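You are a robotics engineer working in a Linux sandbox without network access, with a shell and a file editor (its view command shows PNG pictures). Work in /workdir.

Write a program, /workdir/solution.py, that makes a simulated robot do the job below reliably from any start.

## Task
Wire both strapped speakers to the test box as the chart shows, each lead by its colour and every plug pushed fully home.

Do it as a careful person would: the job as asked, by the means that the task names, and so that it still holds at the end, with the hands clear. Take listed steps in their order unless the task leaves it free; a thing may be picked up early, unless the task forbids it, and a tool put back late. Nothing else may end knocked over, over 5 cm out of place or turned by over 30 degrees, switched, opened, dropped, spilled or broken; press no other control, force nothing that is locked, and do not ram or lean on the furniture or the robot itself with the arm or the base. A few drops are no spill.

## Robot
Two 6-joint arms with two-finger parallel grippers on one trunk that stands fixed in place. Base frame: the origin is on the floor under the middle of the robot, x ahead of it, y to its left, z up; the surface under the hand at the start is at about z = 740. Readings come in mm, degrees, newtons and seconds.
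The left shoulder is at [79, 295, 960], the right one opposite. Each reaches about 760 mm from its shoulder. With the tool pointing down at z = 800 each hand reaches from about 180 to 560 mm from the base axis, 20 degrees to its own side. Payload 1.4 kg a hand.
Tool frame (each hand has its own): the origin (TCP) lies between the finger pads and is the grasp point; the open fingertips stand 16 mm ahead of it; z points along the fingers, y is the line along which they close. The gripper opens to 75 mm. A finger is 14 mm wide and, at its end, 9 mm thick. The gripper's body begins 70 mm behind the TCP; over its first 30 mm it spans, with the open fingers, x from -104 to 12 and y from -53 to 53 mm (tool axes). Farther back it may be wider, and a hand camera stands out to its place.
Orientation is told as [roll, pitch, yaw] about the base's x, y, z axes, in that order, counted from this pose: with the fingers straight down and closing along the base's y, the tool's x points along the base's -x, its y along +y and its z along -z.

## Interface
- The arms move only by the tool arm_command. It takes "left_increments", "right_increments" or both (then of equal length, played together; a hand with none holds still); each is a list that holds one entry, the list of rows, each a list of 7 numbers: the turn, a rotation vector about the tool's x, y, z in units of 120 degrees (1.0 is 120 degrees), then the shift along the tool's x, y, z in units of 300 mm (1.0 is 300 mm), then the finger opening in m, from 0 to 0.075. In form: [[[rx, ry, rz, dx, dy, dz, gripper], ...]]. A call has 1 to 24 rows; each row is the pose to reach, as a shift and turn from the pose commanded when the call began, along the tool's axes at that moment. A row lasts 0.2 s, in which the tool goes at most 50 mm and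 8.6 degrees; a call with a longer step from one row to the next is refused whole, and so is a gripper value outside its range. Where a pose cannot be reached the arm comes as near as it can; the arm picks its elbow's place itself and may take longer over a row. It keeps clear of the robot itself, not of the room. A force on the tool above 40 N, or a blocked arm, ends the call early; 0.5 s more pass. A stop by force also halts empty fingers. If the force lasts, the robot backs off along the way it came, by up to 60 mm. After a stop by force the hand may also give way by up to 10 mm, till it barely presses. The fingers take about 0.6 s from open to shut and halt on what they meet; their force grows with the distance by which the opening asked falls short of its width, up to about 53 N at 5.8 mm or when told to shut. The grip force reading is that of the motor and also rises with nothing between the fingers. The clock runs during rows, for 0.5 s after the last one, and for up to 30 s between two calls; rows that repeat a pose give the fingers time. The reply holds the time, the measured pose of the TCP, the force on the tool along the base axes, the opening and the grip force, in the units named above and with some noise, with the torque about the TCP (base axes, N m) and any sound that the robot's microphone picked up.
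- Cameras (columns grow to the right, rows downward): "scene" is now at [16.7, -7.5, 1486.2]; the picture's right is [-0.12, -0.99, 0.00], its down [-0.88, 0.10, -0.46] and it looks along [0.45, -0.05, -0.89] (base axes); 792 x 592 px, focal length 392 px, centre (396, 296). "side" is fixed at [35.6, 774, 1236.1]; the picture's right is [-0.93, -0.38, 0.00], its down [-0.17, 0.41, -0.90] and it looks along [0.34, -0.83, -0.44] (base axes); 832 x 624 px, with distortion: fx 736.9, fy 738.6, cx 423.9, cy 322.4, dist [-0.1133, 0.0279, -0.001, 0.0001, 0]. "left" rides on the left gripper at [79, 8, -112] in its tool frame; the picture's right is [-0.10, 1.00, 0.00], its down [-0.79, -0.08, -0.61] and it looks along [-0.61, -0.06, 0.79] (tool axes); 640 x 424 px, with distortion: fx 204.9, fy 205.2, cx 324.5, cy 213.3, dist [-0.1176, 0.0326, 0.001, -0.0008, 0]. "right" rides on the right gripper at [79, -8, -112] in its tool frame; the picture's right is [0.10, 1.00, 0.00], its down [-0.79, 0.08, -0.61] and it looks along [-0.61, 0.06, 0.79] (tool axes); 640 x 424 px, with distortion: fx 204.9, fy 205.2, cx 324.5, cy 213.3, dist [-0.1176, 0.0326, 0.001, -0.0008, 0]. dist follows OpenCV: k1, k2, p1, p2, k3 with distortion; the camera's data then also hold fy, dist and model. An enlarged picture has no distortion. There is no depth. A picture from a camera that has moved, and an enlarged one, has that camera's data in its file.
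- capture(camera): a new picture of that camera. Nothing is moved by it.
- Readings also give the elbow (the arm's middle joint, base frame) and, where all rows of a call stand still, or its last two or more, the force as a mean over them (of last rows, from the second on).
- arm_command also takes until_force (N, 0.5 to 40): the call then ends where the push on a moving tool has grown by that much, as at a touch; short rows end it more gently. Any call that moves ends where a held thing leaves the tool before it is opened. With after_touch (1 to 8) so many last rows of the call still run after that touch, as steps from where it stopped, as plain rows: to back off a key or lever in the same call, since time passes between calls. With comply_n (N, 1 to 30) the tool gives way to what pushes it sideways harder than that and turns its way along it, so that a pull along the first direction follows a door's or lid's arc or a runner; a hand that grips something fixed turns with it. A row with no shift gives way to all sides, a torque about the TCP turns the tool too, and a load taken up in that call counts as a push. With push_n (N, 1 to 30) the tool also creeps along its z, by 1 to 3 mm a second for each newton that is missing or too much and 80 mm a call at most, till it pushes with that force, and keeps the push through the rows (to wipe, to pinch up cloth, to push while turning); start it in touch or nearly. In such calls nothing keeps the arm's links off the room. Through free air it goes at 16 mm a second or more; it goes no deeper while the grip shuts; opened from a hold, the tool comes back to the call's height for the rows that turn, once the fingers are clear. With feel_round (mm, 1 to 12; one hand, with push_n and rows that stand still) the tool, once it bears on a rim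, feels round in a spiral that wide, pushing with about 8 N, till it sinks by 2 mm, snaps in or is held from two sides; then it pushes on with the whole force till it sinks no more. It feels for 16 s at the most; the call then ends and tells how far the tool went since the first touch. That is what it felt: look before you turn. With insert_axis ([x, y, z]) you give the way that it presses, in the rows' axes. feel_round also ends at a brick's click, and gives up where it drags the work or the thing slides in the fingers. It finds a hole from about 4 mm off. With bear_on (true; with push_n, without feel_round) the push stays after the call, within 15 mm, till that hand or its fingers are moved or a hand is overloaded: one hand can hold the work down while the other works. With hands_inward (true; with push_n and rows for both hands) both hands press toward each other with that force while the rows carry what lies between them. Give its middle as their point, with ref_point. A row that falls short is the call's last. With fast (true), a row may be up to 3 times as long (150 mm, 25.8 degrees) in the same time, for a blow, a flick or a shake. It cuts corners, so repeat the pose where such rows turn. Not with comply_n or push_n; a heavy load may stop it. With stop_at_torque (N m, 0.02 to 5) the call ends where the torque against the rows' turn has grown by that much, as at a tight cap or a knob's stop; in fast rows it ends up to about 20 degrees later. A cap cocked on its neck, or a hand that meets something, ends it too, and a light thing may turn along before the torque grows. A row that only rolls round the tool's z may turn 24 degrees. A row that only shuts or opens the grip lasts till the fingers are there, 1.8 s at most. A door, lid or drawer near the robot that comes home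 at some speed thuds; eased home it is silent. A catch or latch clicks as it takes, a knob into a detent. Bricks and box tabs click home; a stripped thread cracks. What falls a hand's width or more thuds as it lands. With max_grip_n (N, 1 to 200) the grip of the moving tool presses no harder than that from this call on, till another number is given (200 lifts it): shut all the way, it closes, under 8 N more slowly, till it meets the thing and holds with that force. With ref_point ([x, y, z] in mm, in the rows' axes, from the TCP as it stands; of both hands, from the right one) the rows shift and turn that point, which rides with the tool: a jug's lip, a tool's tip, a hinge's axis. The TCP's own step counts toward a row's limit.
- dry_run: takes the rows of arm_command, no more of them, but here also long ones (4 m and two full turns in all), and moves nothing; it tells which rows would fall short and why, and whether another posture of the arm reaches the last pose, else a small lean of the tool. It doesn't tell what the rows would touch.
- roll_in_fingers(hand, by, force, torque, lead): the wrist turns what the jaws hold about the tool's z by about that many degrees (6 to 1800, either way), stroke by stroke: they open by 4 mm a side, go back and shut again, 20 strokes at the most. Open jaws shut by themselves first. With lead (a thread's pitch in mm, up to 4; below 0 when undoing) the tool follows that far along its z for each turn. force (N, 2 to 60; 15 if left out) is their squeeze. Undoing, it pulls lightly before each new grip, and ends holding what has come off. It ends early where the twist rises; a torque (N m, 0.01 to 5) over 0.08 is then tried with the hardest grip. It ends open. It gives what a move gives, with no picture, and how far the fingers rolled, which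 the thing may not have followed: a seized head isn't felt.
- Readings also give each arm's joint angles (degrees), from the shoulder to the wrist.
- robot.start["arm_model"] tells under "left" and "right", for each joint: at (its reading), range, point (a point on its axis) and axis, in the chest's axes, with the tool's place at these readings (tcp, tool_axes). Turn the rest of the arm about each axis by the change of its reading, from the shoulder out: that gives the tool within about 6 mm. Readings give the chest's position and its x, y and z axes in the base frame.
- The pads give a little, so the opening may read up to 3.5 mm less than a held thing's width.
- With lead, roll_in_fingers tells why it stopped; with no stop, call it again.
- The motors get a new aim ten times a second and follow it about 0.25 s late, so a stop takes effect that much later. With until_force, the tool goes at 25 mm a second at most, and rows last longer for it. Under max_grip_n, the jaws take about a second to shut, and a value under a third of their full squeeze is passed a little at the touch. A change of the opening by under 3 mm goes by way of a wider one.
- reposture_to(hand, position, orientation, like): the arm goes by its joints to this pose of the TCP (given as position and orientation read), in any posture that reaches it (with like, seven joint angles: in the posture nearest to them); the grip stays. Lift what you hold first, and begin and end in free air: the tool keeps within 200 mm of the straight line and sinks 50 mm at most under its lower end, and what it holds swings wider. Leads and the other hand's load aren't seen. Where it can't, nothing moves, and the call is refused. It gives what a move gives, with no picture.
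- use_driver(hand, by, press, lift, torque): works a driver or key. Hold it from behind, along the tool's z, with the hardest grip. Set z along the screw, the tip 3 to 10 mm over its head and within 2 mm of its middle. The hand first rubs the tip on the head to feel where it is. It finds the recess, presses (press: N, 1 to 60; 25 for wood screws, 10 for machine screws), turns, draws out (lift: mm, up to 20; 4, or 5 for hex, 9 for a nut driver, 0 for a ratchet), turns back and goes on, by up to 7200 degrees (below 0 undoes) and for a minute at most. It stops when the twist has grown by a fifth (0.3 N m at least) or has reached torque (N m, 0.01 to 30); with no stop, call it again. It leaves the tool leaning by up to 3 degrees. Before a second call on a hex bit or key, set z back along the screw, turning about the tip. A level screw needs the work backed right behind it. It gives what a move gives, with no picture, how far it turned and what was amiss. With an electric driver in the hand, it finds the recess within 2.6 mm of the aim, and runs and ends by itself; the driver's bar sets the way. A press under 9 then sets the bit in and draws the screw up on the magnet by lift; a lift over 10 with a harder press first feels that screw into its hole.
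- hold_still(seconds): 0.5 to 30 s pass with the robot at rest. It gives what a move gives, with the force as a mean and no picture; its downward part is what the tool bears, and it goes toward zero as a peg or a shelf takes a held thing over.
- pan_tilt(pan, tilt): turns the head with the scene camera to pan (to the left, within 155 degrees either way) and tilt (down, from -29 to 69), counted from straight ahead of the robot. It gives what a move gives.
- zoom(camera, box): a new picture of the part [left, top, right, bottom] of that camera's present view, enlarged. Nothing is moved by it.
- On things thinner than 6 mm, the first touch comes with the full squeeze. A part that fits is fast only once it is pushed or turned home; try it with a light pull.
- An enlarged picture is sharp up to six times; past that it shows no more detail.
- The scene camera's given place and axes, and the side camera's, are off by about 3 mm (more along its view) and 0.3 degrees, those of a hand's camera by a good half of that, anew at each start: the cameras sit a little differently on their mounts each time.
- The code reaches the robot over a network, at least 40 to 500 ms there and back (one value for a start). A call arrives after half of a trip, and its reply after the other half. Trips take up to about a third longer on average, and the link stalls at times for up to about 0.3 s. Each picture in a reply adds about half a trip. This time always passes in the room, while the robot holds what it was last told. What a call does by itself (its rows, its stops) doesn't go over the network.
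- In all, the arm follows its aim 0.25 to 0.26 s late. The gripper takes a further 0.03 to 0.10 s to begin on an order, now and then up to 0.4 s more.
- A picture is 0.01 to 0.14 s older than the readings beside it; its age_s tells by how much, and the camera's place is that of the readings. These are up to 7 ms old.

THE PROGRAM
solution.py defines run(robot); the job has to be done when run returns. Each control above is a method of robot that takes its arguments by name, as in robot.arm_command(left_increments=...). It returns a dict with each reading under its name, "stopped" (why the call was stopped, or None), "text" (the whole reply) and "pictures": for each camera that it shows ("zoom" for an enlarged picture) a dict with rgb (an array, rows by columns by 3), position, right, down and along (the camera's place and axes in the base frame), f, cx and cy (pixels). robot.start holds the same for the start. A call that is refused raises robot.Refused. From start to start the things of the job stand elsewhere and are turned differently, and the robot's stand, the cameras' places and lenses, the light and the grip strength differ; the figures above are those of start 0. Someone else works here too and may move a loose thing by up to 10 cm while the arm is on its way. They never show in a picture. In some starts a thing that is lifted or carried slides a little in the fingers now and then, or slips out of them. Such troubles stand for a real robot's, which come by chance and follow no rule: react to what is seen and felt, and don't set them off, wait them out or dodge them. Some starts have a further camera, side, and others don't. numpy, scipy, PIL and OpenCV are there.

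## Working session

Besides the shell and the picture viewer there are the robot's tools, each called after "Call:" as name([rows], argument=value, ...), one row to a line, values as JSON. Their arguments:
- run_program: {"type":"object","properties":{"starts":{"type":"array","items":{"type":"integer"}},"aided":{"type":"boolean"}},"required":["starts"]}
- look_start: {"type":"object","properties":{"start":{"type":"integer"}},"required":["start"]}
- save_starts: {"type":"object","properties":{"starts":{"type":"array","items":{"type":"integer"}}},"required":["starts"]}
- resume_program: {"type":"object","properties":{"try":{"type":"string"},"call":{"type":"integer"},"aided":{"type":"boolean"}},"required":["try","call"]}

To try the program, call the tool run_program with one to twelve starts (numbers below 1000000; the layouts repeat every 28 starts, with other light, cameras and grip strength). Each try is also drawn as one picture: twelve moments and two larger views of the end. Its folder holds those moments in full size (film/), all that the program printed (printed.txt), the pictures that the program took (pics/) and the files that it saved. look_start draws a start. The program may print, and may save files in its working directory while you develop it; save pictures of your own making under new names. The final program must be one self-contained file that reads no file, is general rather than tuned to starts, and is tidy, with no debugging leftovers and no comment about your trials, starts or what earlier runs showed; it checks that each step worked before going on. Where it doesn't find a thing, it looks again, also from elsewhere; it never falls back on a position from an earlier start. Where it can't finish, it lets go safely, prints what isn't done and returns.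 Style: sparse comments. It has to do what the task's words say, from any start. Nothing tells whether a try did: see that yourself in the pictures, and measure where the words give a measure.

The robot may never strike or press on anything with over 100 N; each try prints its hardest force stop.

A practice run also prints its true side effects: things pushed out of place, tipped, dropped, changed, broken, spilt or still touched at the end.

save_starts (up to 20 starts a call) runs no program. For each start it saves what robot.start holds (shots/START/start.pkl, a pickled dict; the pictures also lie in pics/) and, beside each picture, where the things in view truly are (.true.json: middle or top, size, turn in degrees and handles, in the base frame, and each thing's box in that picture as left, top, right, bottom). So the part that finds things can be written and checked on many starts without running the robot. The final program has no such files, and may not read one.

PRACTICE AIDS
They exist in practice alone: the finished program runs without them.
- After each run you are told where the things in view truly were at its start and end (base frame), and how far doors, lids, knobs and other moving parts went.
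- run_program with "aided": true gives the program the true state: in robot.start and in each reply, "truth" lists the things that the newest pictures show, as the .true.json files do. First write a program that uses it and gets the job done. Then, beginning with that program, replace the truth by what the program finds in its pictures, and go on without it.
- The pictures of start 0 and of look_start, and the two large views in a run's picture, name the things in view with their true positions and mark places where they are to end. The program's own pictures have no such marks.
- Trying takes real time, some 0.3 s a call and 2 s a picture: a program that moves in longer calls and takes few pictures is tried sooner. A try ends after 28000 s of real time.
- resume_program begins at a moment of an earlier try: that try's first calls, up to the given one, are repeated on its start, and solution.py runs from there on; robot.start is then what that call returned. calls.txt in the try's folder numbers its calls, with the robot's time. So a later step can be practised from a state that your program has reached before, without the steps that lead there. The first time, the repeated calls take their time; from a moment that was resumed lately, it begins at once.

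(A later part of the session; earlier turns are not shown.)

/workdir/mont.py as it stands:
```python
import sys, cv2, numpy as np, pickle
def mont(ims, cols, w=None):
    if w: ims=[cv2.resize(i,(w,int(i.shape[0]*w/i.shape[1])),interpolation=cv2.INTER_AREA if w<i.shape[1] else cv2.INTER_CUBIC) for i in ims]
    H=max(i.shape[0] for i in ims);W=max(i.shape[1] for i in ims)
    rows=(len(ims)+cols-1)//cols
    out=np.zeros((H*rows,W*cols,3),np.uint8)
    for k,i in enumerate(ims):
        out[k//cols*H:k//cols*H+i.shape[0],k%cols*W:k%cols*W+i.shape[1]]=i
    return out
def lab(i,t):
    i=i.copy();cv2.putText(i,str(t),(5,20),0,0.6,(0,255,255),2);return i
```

View /workdir/viz/s0.png

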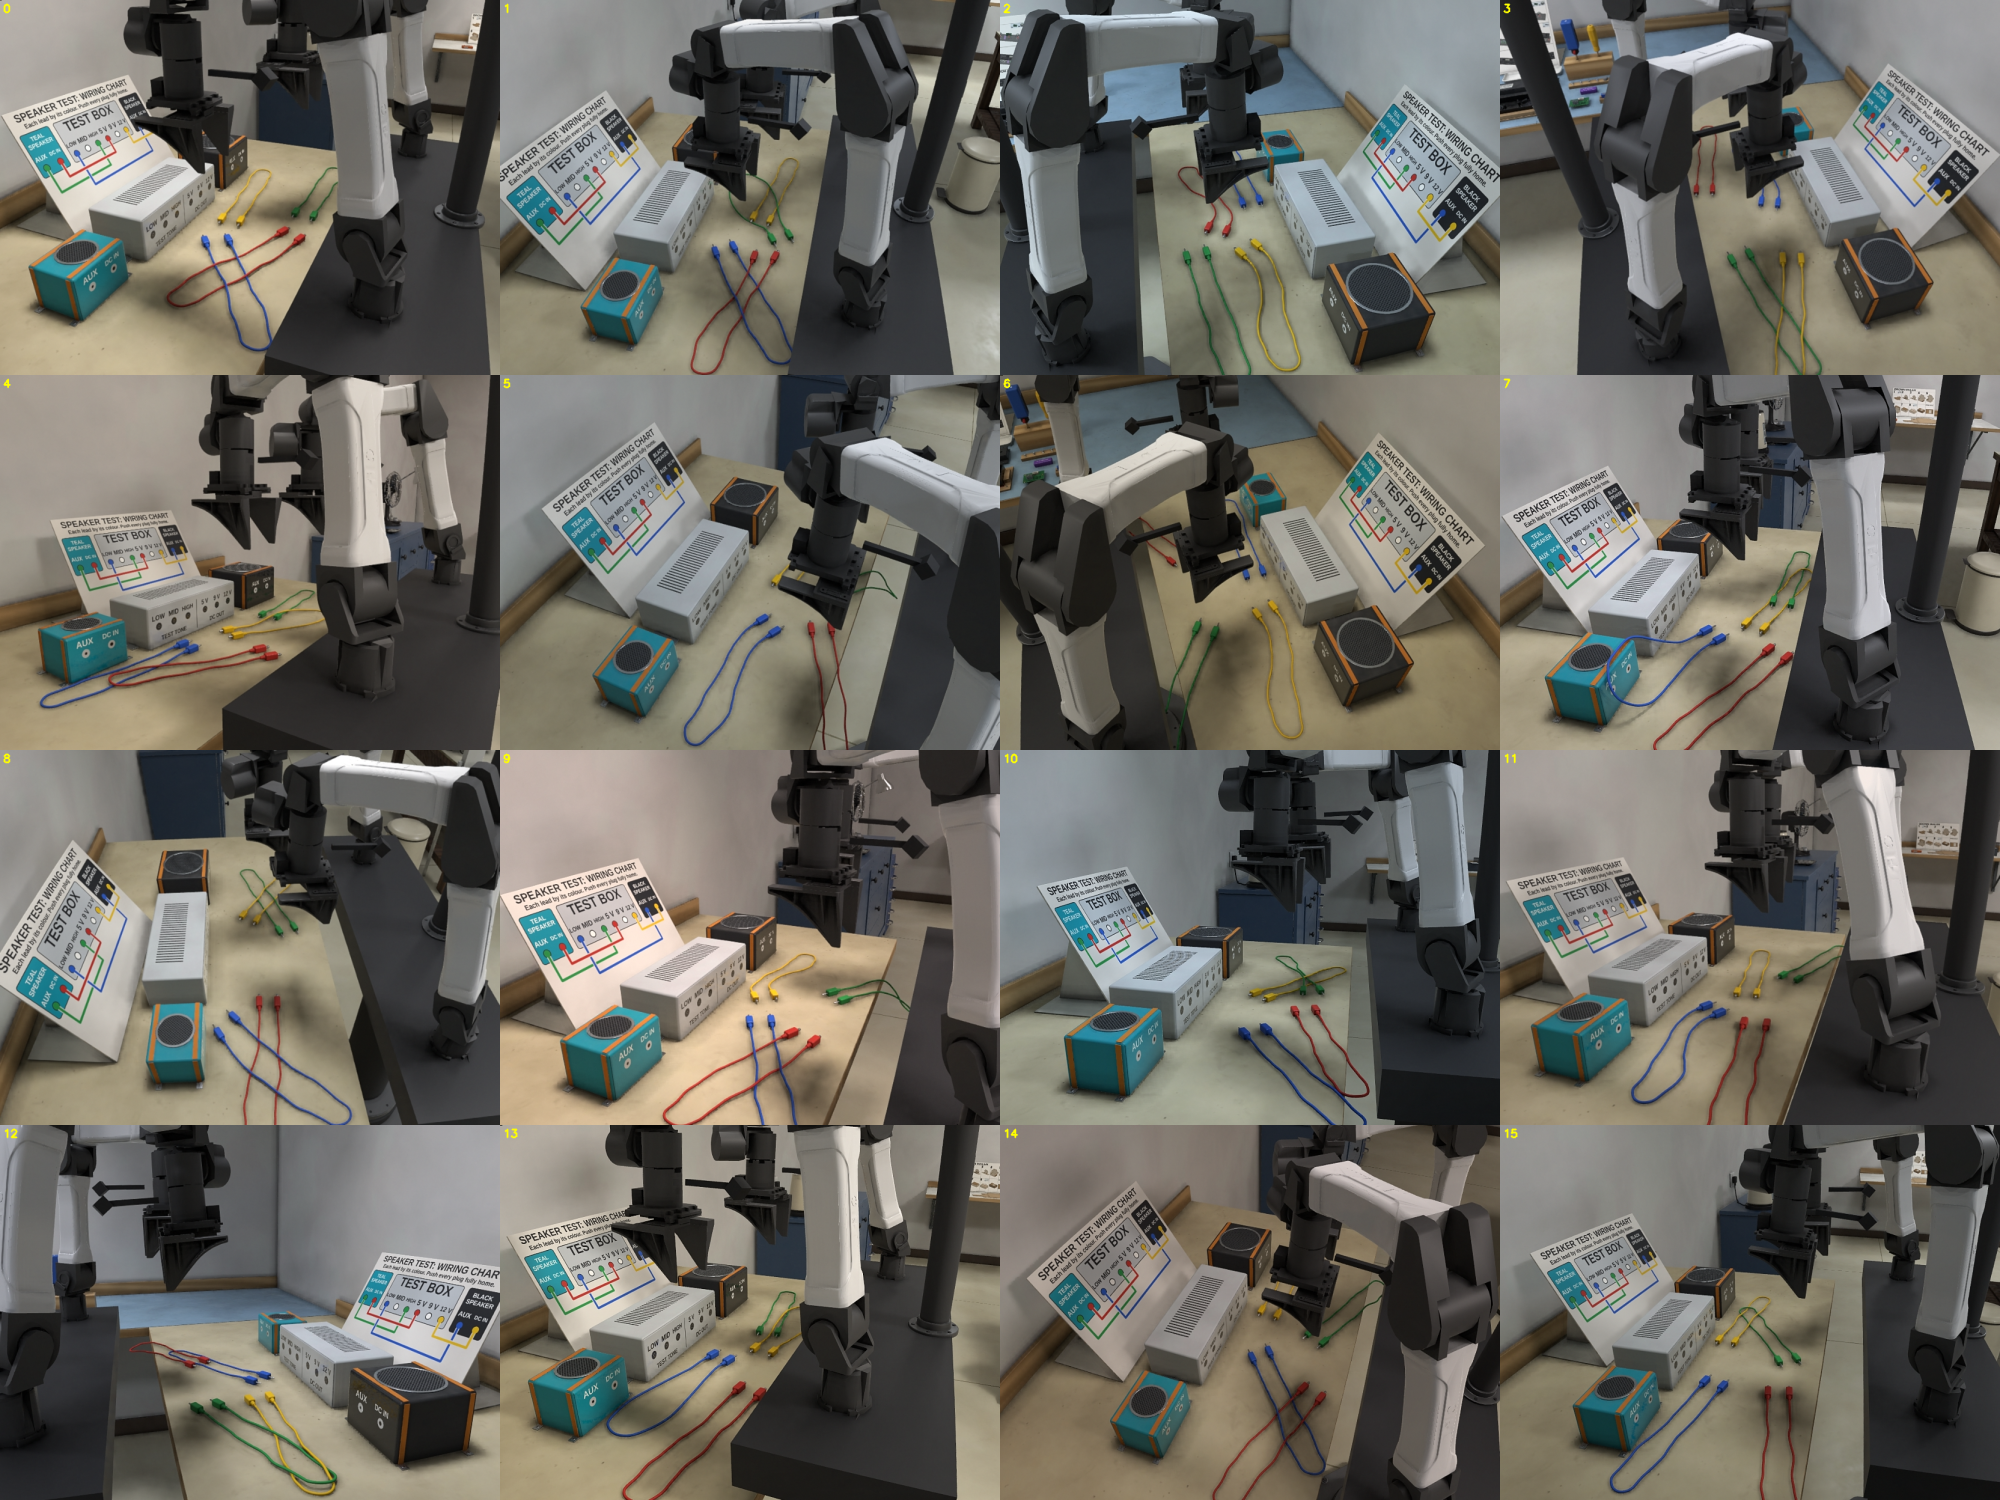

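View /workdir/viz/s1.png

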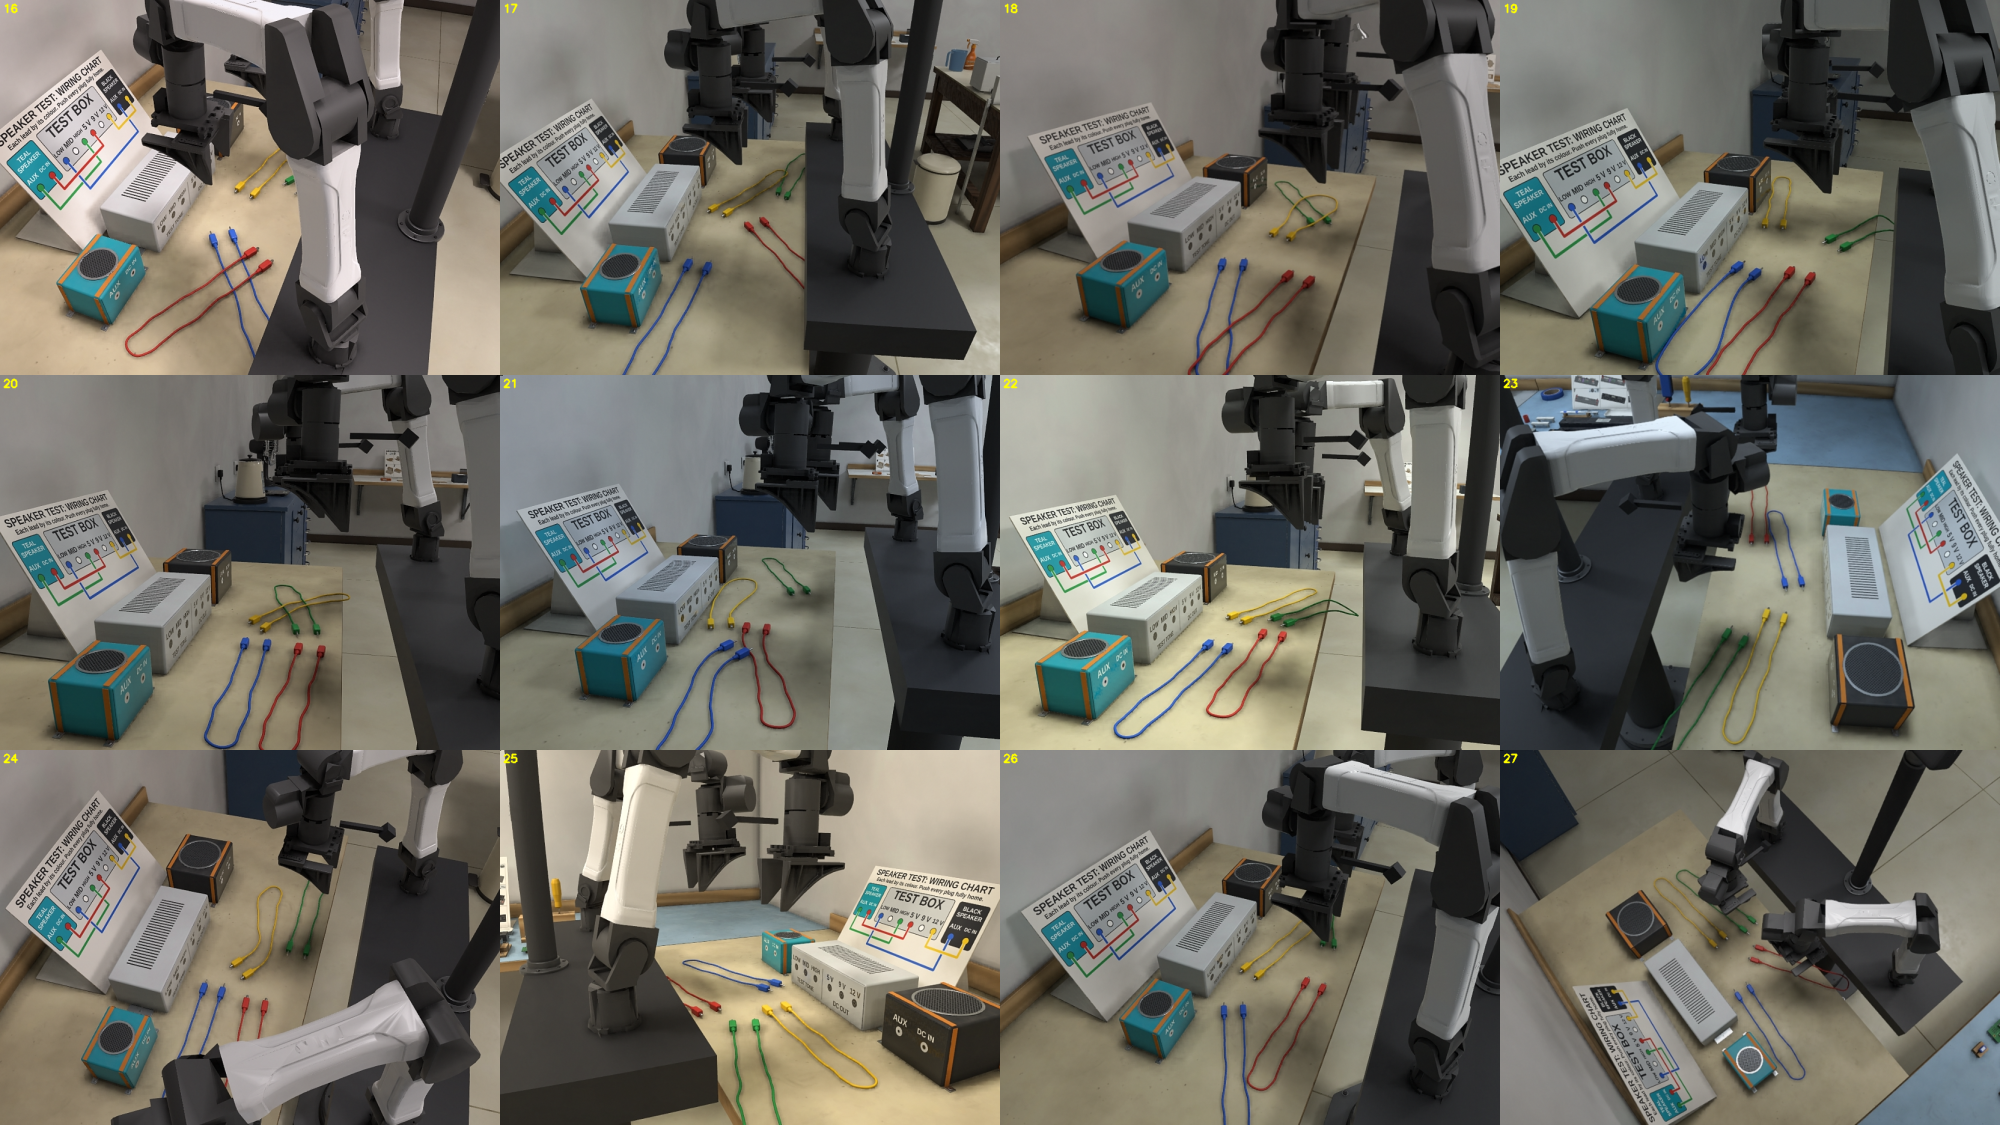

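```bash
cd /workdir; mkdir -p exp; cat > exp/base.py <<'E'
import time, pickle, os
import numpy as np, cv2
from scipy.spatial.transform import Rotation as Rot
R0=np.diag([-1.,1,-1])
def rot_of(rpy): return Rot.from_euler('xyz',rpy,degrees=True).as_matrix()@R0
def rpy_of(R): return Rot.from_matrix(R@R0).as_euler('xyz',degrees=True)
def tool(yaw,tilt,roll=0):
    return Rot.from_euler('ZYX',[yaw,-tilt,roll],degrees=True).as_matrix()@R0
class Kin:
    def __init__(s,m,chest):
        keep=[0,1,3,4,5,6]
        s.at=np.array(m['at'])[keep]; s.rng=np.array(m['range'])[keep]
        s.pt=np.array(m['point'])[keep]+chest; s.ax=np.array(m['axis'],float)[keep]
        s.ax/=np.linalg.norm(s.ax,axis=1)[:,None]
        s.tcp=np.array(m['tcp'])+chest; s.R=Rot.from_matrix(np.array(m['tool_axes']).T).as_matrix()
    def fk(s,q):
        R=np.eye(3);t=np.zeros(3);P=[];A=[]
        for i in range(6):
            P.append(R@s.pt[i]+t);A.append(R@s.ax[i])
            Q=cv2.Rodrigues(s.ax[i]*np.radians(q[i]-s.at[i]))[0]
            t=t+R@(s.pt[i]-Q@s.pt[i]);R=R@Q
        return R@s.tcp+t,R@s.R,np.array(P),np.array(A)
    def ik(s,p,R,q=None):
        q=np.array(s.at if q is None else q,float)
        for _ in range(60):
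            c,C,P,A=s.fk(q)
            e=np.r_[p-c,200*cv2.Rodrigues(R@C.T)[0].ravel()]
            if np.linalg.norm(e)<0.05: break
            J=np.vstack([np.cross(A,c-P).T,200*A.T])
            d=np.degrees(np.linalg.solve(J.T@J+100*np.eye(6),J.T@e))
            d*=min(1,25/max(1e-9,np.abs(d).max()))
            q=np.clip(q+d,s.rng[:,0],s.rng[:,1])
        return q,np.linalg.norm(e)
class X:
    def __init__(s,robot):
        s.r=robot; s.last=dict(robot.start); s.cmd={}; s.grip={}; s.log=[]
        for h in('left','right'):
            s.cmd[h]=s.pose(h); s.grip[h]=0.075
    def pose(s,h): return np.array(s.last[h+'_position'],float),rot_of(s.last[h+'_orientation'])
    def call(s,name,**k):
        t=time.time()
        o=getattr(s.r,name)(**k)
        for kk,v in o.items(): s.last[kk]=v
        s.dt=time.time()-t
        return o
    def rows(s,h,p,R,g=None,step=40,ang=7,hold=0):
        p0,Q=s.cmd[h]; g=s.grip[h] if g is None else g
        d=Q.T@(np.array(p)-p0); w=Rot.from_matrix(Q.T@R).as_rotvec(degrees=True)
        n=int(max(1,np.ceil(np.linalg.norm(d)/step),np.ceil(np.linalg.norm(w)/ang)))
        rows=[[*(w*k/n/120),*(d*k/n/300),g] for k in range(1,n+1)]
        rows+= [rows[-1]]*hold
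        s.cmd[h]=(np.array(p,float),R); s.grip[h]=g
        return [[float(x) for x in r] for r in rows]
    def move(s,h,p,R,g=None,step=40,ang=7,hold=0,**k):
        o=s.call('arm_command',**{h+'_increments':[s.rows(h,p,R,g,step,ang,hold)]},**k)
        s.show(h,o); return o
    def show(s,h,o):
        p,R=s.pose(h)
        print(h,'t',o['time_s'],'p',p,'err',np.round(p-s.cmd[h][0],1),'rerr',np.round(Rot.from_matrix(R@s.cmd[h][1].T).as_rotvec(degrees=True),1),'F',o[h+'_ft_force'],'w',o[h+'_width'],'q',o[h+'_joint angles'],o['stopped'],list(o.get('pictures',{})),'%.1fs'%s.dt)
    def pic(s,name,cam,box=None):
        o=s.call('capture',camera=cam) if box is None else s.call('zoom',camera=cam,box=[int(b) for b in box])
        p=o['pictures'][cam if box is None else 'zoom']
        s.log.append((name,cam,box,p,{k:v for k,v in s.last.items() if k!='pictures'}))
        print('pic',name,p['rgb'].shape,p['f'],p['cx'],p['cy'],'%.1fs'%s.dt)
        return p
    def save(s): pickle.dump(s.log,open('log.pkl','wb'))
E
cat > exp/e1.py <<'E'
def run(robot):
    x=X(robot)
    print(os.getcwd(),os.listdir('.'),[a for a in dir(robot) if not a.startswith('_')])
    try:
        o=x.move('left',[280,400,1000],tool(0,0)); print(o['text']); print(list(o))
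        x.move('right',[280,-400,1000],tool(0,0))
        o=x.call('pan_tilt',pan=0,tilt=60); print(o['text'],list(o['pictures']))
        x.pic('s','scene')
        o=x.call('zoom',camera='scene',box=[200,100,600,400]); print(o['text'],list(o))
        x.pic('sz1','scene',[200,100,600,400])
        x.pic('sz2','scene',[320,180,480,300])
        x.pic('sz3','scene',[300,30,500,200])
        x.move('left',[380,60,860],tool(0,35))
        x.pic('l','left')
        x.pic('lz','left',[213,140,427,282])
        x.pic('sd','side')
        x.move('left',[430,60,800],tool(0,35),g=0.014)
        x.pic('l2','left')
        x.pic('lz2','left',[213,140,427,282])
        x.pic('sd','side')
        x.pic('sdz','side',[200,150,500,420])
        x.move('right',[400,-150,850],tool(80,40))
        x.pic('r','right')
        x.pic('rz','right',[213,100,427,282])
    finally: x.save()
E
cat exp/base.py exp/e1.py > solution.py
cat > exp/reach.py <<'E'
from base import *
d=pickle.load(open('../shots/0/start.pkl','rb'))
K=Kin(d['arm_model']['left'],np.array(d['chest position']))
for tilt in (0,15,25,35,45,55):
    print('tilt',tilt)
    for x in (450,500,550,600):
        s=''
        for y in range(350,-351,-25):
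            q,e=K.ik(np.array([x,y,775.]),tool(0,tilt))
            s+='#' if e<1 else '.'
        print(x,s[:14],s[14],s[15:])
E
cd exp; python3 reach.py
```

```text
tilt 0
450 ############## # ..............
500 ############.. . ..............
550 .###.......... . ..............
600 .............. . ..............
tilt 15
450 ############## # ###...........
500 ############## # #.............
550 #############. . ..............
600 #######....... . ..............
tilt 25
450 ############## # ####..........
500 ############## # ###...........
550 ############## # ..............
600 ############.. . ..............
tilt 35
450 ############## # ######........
500 ############## # ####..........
550 ############## # ##............
600 ############## # ..............
tilt 45
450 ############## # #######.......
500 ############## # ######........
550 ############## # ####..........
600 ############## # ##............
tilt 55
450 ############## # ########......
500 ############## # #######.......
550 ############## # #####.........
600 ############## # ####..........
```

Call:
run_program(starts=[0], aided=true)

```text
start 0: the program ran to its end; ended at 21 s after 20 calls; force stops 0; side effects: none; picture: runs/003_start0/film.png
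truly, at the start (base frame, mm): green audio lead middle [266.0, -272.0, 743.0]; green audio plug middle [247.0, -99.0, 747.0], turned -56.0 degrees; green audio plug middle [291.0, -100.0, 747.0], turned -56.0 degrees; blue audio lead middle [297.0, 210.0, 744.0]; blue audio plug middle [386.0, 65.0, 747.0], turned -49.0 degrees; blue audio plug middle [427.0, 89.0, 747.0], turned 110.0 degrees; red power lead middle [336.0, 157.0, 744.0]; red power plug middle [248.0, 9.0, 747.0], turned -59.0 degrees; red power plug middle [291.0, -7.0, 747.0], turned 173.0 degrees; yellow power lead middle [435.0, -183.0, 743.0]; yellow power plug middle [393.0, -16.0, 747.0], turned 111.0 degrees; yellow power plug middle [437.0, -11.0, 747.0], turned 142.0 degrees
truly, at the end (base frame, mm): green audio lead middle [266.0, -272.0, 743.0]; green audio plug middle [247.0, -99.0, 747.0], turned -56.0 degrees; green audio plug middle [291.0, -100.0, 747.0], turned -56.0 degrees; blue audio lead middle [297.0, 210.0, 744.0]; blue audio plug middle [386.0, 65.0, 747.0], turned -49.0 degrees; blue audio plug middle [427.0, 89.0, 747.0], turned 110.0 degrees; red power lead middle [336.0, 157.0, 744.0]; red power plug middle [248.0, 9.0, 747.0], turned -59.0 degrees; red power plug middle [291.0, -7.0, 747.0], turned 173.0 degrees; yellow power lead middle [435.0, -183.0, 743.0]; yellow power plug middle [393.0, -16.0, 747.0], turned 111.0 degrees; yellow power plug middle [437.0, -11.0, 747.0], turned 142.0 degrees; wiring chart middle [764.0, -13.0, 873.0], turned -90.0 degrees
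', 'time_s', 'left_position', 'left_orientation', 'left_ft_force', 'left_ft_torque', 'left_width', 'left_gripper_force', 'left_joint angles', 'left_elbow', 'right_position', 'right_orientation', 'right_ft_force', 'right_ft_torque', 'right_width', 'right_gripper_force', 'right_joint angles', 'right_elbow', "left joints allow a turn about the tool's z of", 'chest position', 'chest axes', 'head pan, tilt', 'truth', 'pictures']
right t 4.4 p [ 273.9 -400.   999.7] err [-6.1  0.  -0.3] rerr [-0.4  0.7 -0.4] F [-6.7, 3.5, -5.8] w 74.9 q [-20.9, 1.5, 0.0, 98.7, 80.3, 90.6, -20.5] None [] 1.3s
time_s: 5.8
left_position: [280.7, 400.9, 998.6]
left_orientation: [0.4, 0.5, 0.2]
left_ft_force: [4.1, 0.2, 1.2]
left_ft_torque: [0.11, 0.07, 0.05]
left_width: 75.2
left_gripper_force: 0.1
left_joint angles: [-20.6, 2.8, 0.0, 97.6, 79.9, 90.6, -20.4]
left_elbow: [93.9, 309.8, 1221.1]
right_position: [274.5, -400.2, 999.8]
right_orientation: [-0.4, 0.6, -0.4]
right_ft_force: [-4.0, 2.1, -2.5]
right_ft_torque: [-0.06, 0.06, -0.03]
right_width: 74.9
right_gripper_force: 0.0
right_joint angles: [-20.9, 1.6, 0.0, 98.6, 80.2, 90.6, -20.5]
right_elbow: [87.5, -310.1, 1224.0]
chest position: [-0.0, -0.0, 959.9]
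chest axes: [[1.0, 0.0, 0.0], [0.0, 1.0, 0.0], [0.0, 0.0, 1.0]]
head pan, tilt: [0.1, 60.0] []
pic s (592, 792, 3) 391.8 396.0 296.0 1.3s
1.97 times; it has an f, cx and cy of its own ['stopped', 'text', '1.97 times; it has an f, cx and cy of its own', 'truth', 'pictures']
pic sz1 (592, 792, 3) 773.1 388.1 386.8 0.9s
pic sz2 (592, 792, 3) 1932.8 376.3 572.3 0.9s
pic sz3 (592, 792, 3) 1364.4 382.1 926.3 0.8s
left t 11.1 p [376.5  65.1 860.5] err [-3.5  5.1  0.5] rerr [ 0.2  0.6 -0.4] F [-3.9, 5.0, 1.9] w 75.2 q [42.2, 16.9, 0.0, 116.3, 19.9, 112.3, 36.5] None [] 1.4s
pic l (424, 640, 3) 204.9 324.5 213.3 1.0s
pic lz (422, 640, 3) 582.8 333.5 218.6 0.6s
pic sd (624, 832, 3) 736.9 423.9 322.4 1.4s
left t 14.3 p [425.5  62.4 802.4] err [-4.5  2.4  2.4] rerr [0.1 0.1 0.4] F [-4.6, 2.7, 2.3] w 13.9 q [37.9, 31.0, 0.0, 111.5, 8.8, 110.8, 32.8] None [] 1.0s
pic l2 (424, 640, 3) 204.9 324.5 213.3 1.0s
pic lz2 (422, 640, 3) 582.8 333.5 218.6 0.9s
pic sd (624, 832, 3) 736.9 423.9 322.4 1.8s
pic sdz (627, 832, 3) 1690.0 589.0 400.6 1.3s
right t 19.7 p [ 396.  -153.7  849.2] err [-4.  -3.7 -0.8] rerr [-0.4  0.8 -0.7] F [-8.3, -1.4, 0.9] w 74.9 q [13.1, 17.2, 0.0, 119.2, 25.7, 54.1, -60.2] None [] 1.8s
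pic r (424, 640, 3) 204.9 324.5 213.3 1.5s
pic rz (422, 640, 3) 448.7 330.5 265.5 1.2s
```

```bash
cd /workdir; ls -R runs/003_start0 | head -70; head -c 1800 runs/003_start0/printed.txt; cat runs/003_start0/calls.txt | cut -c1-150; python3 -c "
from mont import *
L=pickle.load(open('runs/003_start0/log.pkl','rb'))
ims=[lab(l[3]['rgb'][:,:,::-1],l[0]) for l in L]
cv2.imwrite('viz/a.png',mont(ims[:4],2))
cv2.imwrite('viz/b.png',mont(ims[4:],3,666))
"
```

```text
runs/003_start0:
calls.txt
film
film.png
log.pkl
pics
printed.txt
solution.py

runs/003_start0/film:
00_0s.png
01_0s.png
02_6s.png
03_6s.png
04_6s.png
05_6s.png
06_12s.png
07_12s.png
08_20s.png
09_20s.png
10_21s.png
11_21s.png

runs/003_start0/pics:
000_left.json
000_left.png
000_right.json
000_right.png
000_scene.json
000_scene.png
000_side.json
000_side.png
005_scene.json
005_scene.png
006_zoom.json
006_zoom.png
007_zoom.json
007_zoom.png
008_zoom.json
008_zoom.png
009_zoom.json
009_zoom.png
011_left.json
011_left.png
013_zoom.json
013_zoom.png
014_side.json
014_side.png
016_left.json
016_left.png
017_zoom.json
017_zoom.png
018_side.json
018_side.png
019_zoom.json
019_zoom.png
022_right.json
022_right.png
023_zoom.json
023_zoom.png
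/workdir/runs/003_start0 ['.link', 'solution.py', 'printed.txt', 'pics'] ['Refused', 'start']
left t 1.8 p [280.8 400.8 998.6] err [ 0.8  0.8 -1.4] rerr [0.4 0.5 0.2] F [0.1, -1.0, -0.6] w 75.2 q [-20.6, 2.8, 0.0, 97.5, 80.0, 90.5, -20.4] None [] 0.9s
time_s: 1.8
left_position: [280.8, 400.8, 998.6]
left_orientation: [0.4, 0.5, 0.2]
left_ft_force: [0.1, -1.0, -0.6]
left_ft_torque: [0.07, 0.04, 0.07]
left_width: 75.2
left_gripper_force: 0.0
left_joint angles: [-20.6, 2.8, 0.0, 97.5, 80.0, 90.5, -20.4]
left_elbow: [93.9, 309.8, 1221.1]
right_position: [263.6, -76.1, 1026.0]
right_orientation: [0.1, -0.7, 0.3]
right_ft_force: [-0.9, -0.1, -0.4]
right_ft_torque: [0.01, 0.04, 0.03]
right_width: 74.9
right_gripper_force: 0.0
right_joint angles: [42.4, 14.1, 0.0, 78.1, 87.3, 90.4, 42.1]
right_elbow: [124.8, -241.0, 1216.8]
left joints allow a turn about the tool's z of: [100.0, -150.0]
chest position: [-0.0, -0.0, 959.9]
chest axes: [[1.0, 0.0, 0.0], [0.0, 1.0, 0.0], [0.0, 0.0, 1.0]]
head pan, tilt: [-6.8, 62.9]
['stopped', 'text', 'time_s', 'left_position', 'left_orientation', 'left_ft_force', 'left_ft_torque', 'left_width', 'left_gripper_force', 'left_joint angles', 'left_elbow', 'right_position', 'right_orientation', 'right_ft_force', 'right_ft_torque', 'right_width', 'right_gripper_force', 'right_joint angles', 'right_elbow', "left joints allow a turn about the tool's z of", 'chest position', 'chest axes', 'head pan, tilt', 'truth', 'pictures']
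right t 4.4 p [ 273.9 -400.   999.7] err [-6.1  0.  -0.3] rerr [-0.4  0.7 -0.4] F [-6.7, 3.5, -5.8] w 74.9 q [-20.9, 1.5, 0.0, 98.7, 80.3, 90.6, -20.5] None [] 1.3s
time_s: 5.8
left_position: [280.7, 400.9, 998.6]
left_orientation: [0.4, 0.5, 0.2]
left_ft_force: [4.1, 0.2, 1.2]
left_ft_torque: [0.11, 0.07, 0.05]
left_width: 75.2
lef1 1.8 s arm_command
2 4.4 s arm_command
3 5.8 s pan_tilt
4 6.1 s capture
5 6.6 s zoom
6 7.1 s zoom
7 7.6 s zoom
8 8.1 s zoom
9 11.1 s arm_command
10 11.4 s capture
11 11.9 s zoom
12 12.4 s capture
13 14.3 s arm_command
14 14.6 s capture
15 15.1 s zoom
16 15.6 s capture
17 16.1 s zoom
18 19.7 s arm_command
19 20.1 s capture
20 20.6 s zoom
```

View /workdir/viz/a.png

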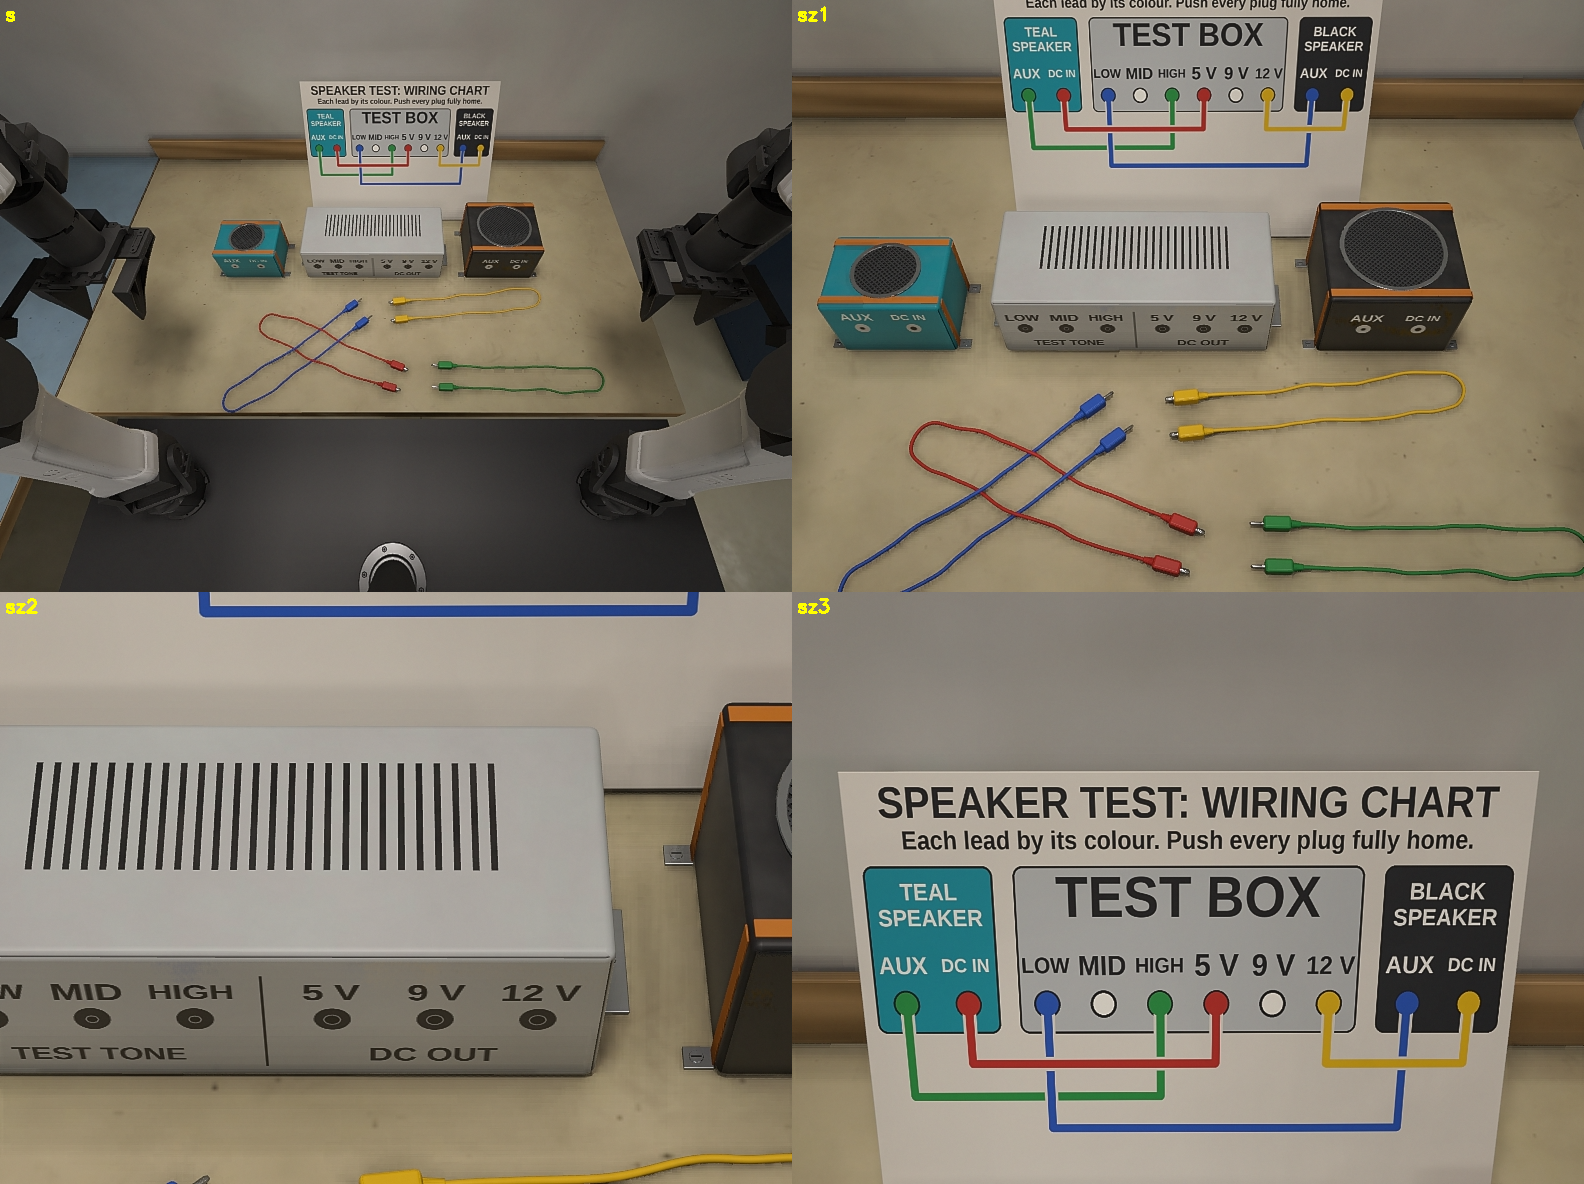

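View /workdir/viz/b.png

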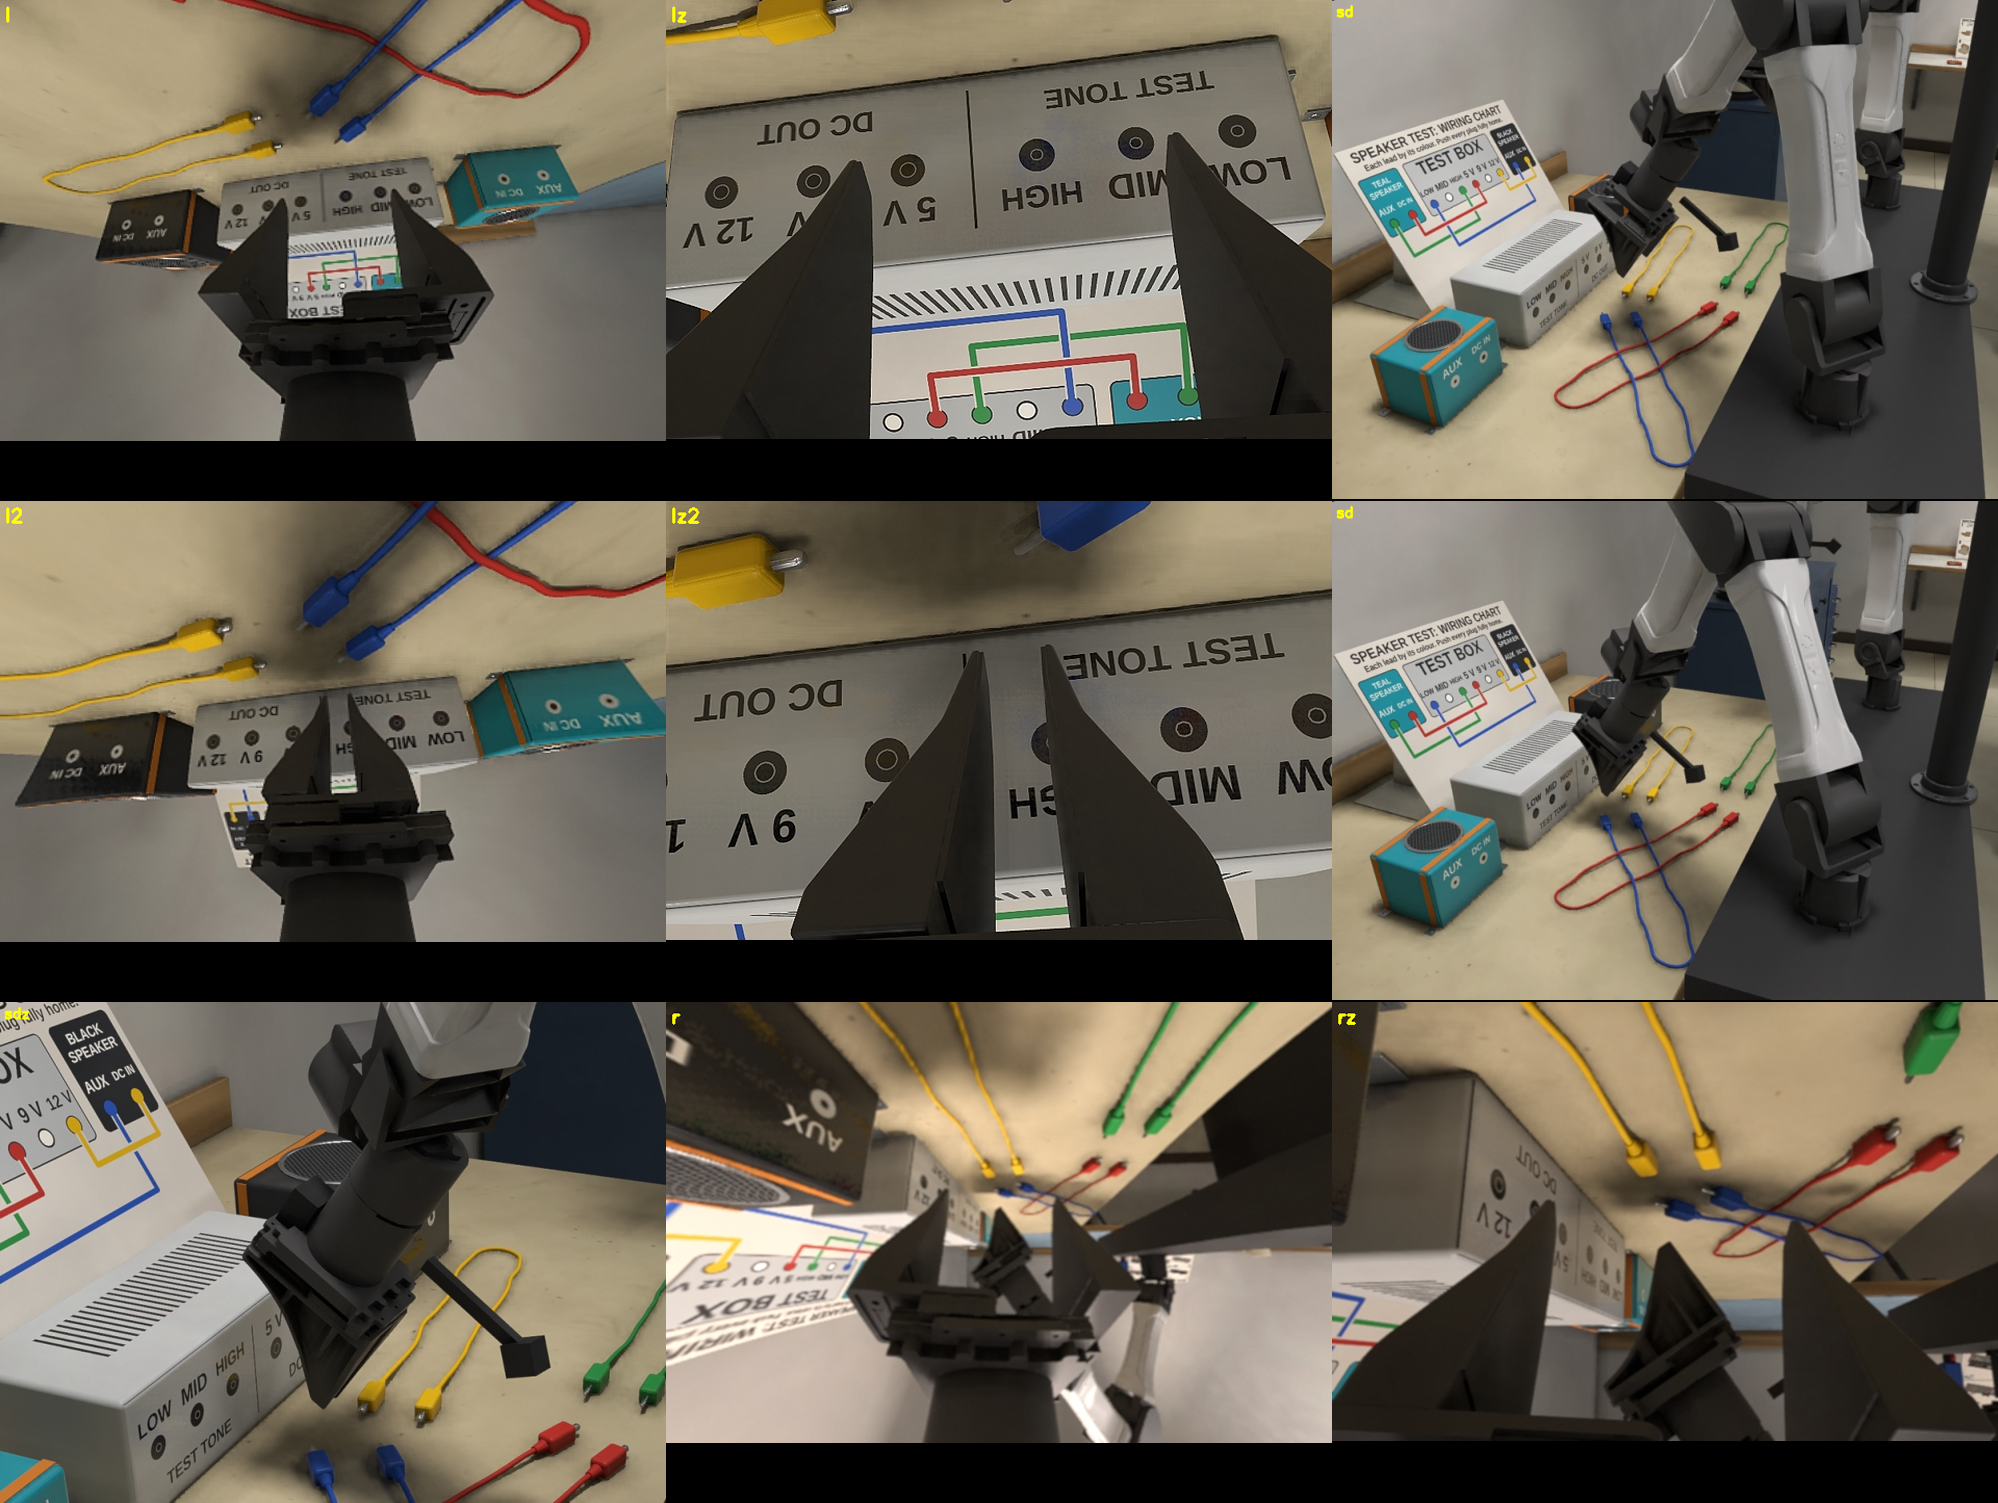

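```bash
cd /workdir; cat >> exp/base.py <<'E'
def proj(p,X):
    d=np.asarray(X,float)-p['position']; z=d@p['along']; u=d@p['right']/z; v=d@p['down']/z
    if p.get('dist') is not None:
        k1,k2,p1,p2,k3=p['dist']; r=u*u+v*v; g=1+k1*r+k2*r*r+k3*r**3
        u,v=u*g+2*p1*u*v+p2*(r+2*u*u),v*g+p1*(r+2*v*v)+2*p2*u*v
    return np.stack([p['cx']+p['f']*u,p['cy']+p.get('fy',p['f'])*v],-1)
def ray(p,uv):
    uv=np.asarray(uv,float)
    n=np.stack([(uv[...,0]-p['cx'])/p['f'],(uv[...,1]-p['cy'])/p.get('fy',p['f'])],-1)
    if p.get('dist') is not None:
        n=cv2.undistortPoints(n.reshape(-1,1,2),np.eye(3),np.array(p['dist'])).reshape(n.shape)
    return n[...,:1]*p['right']+n[...,1:]*p['down']+p['along']
def hit(p,uv,n,c):
    d=ray(p,uv); n=np.array(n,float)
    return p['position']+d*((c-p['position']@n)/(d@n))[...,None]
def boxat(p,X,zoom):
    H,W=p['rgb'].shape[:2]; c=proj(p,X); w,h=W/zoom/2,H/zoom/2
    c=np.clip(c,[w,h],[W-w,H-h])
    return [c[0]-w,c[1]-h,c[0]+w,c[1]+h]
def boxof(p,Xs):
    H,W=p['rgb'].shape[:2]; c=proj(p,np.array(Xs)); a=np.maximum(c.min(0),0); b=np.minimum(c.max(0),[W,H])
    return [a[0],a[1],b[0],b[1]]
E
cat > exp/e2.py <<'E'
def run(robot):
    x=X(robot)
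    try:
        x.call('arm_command',left_increments=[x.rows('left',[250,450,1020],tool(0,0))[:24]])
        x.call('arm_command',right_increments=[x.rows('right',[250,-450,1020],tool(0,0))[:24]])
        x.call('pan_tilt',pan=0,tilt=60)
        s=x.pic('s','scene')
        x.pic('all','scene',boxof(s,[[150,430,740],[150,-430,740],[700,0,800]]))
        for i,y in enumerate((240,0,-240)):
            x.pic('d%d'%i,'scene',boxof(s,[[540,y+170,780],[540,y-170,780],[450,y,740],[680,y,830]]))
        x.pic('c','scene',boxof(s,[[740,260,880],[740,-260,880],[660,0,740],[820,0,1000]]))
    finally: x.save()
E
cat exp/base.py exp/e2.py > solution.py
```

```text
(no output)
```

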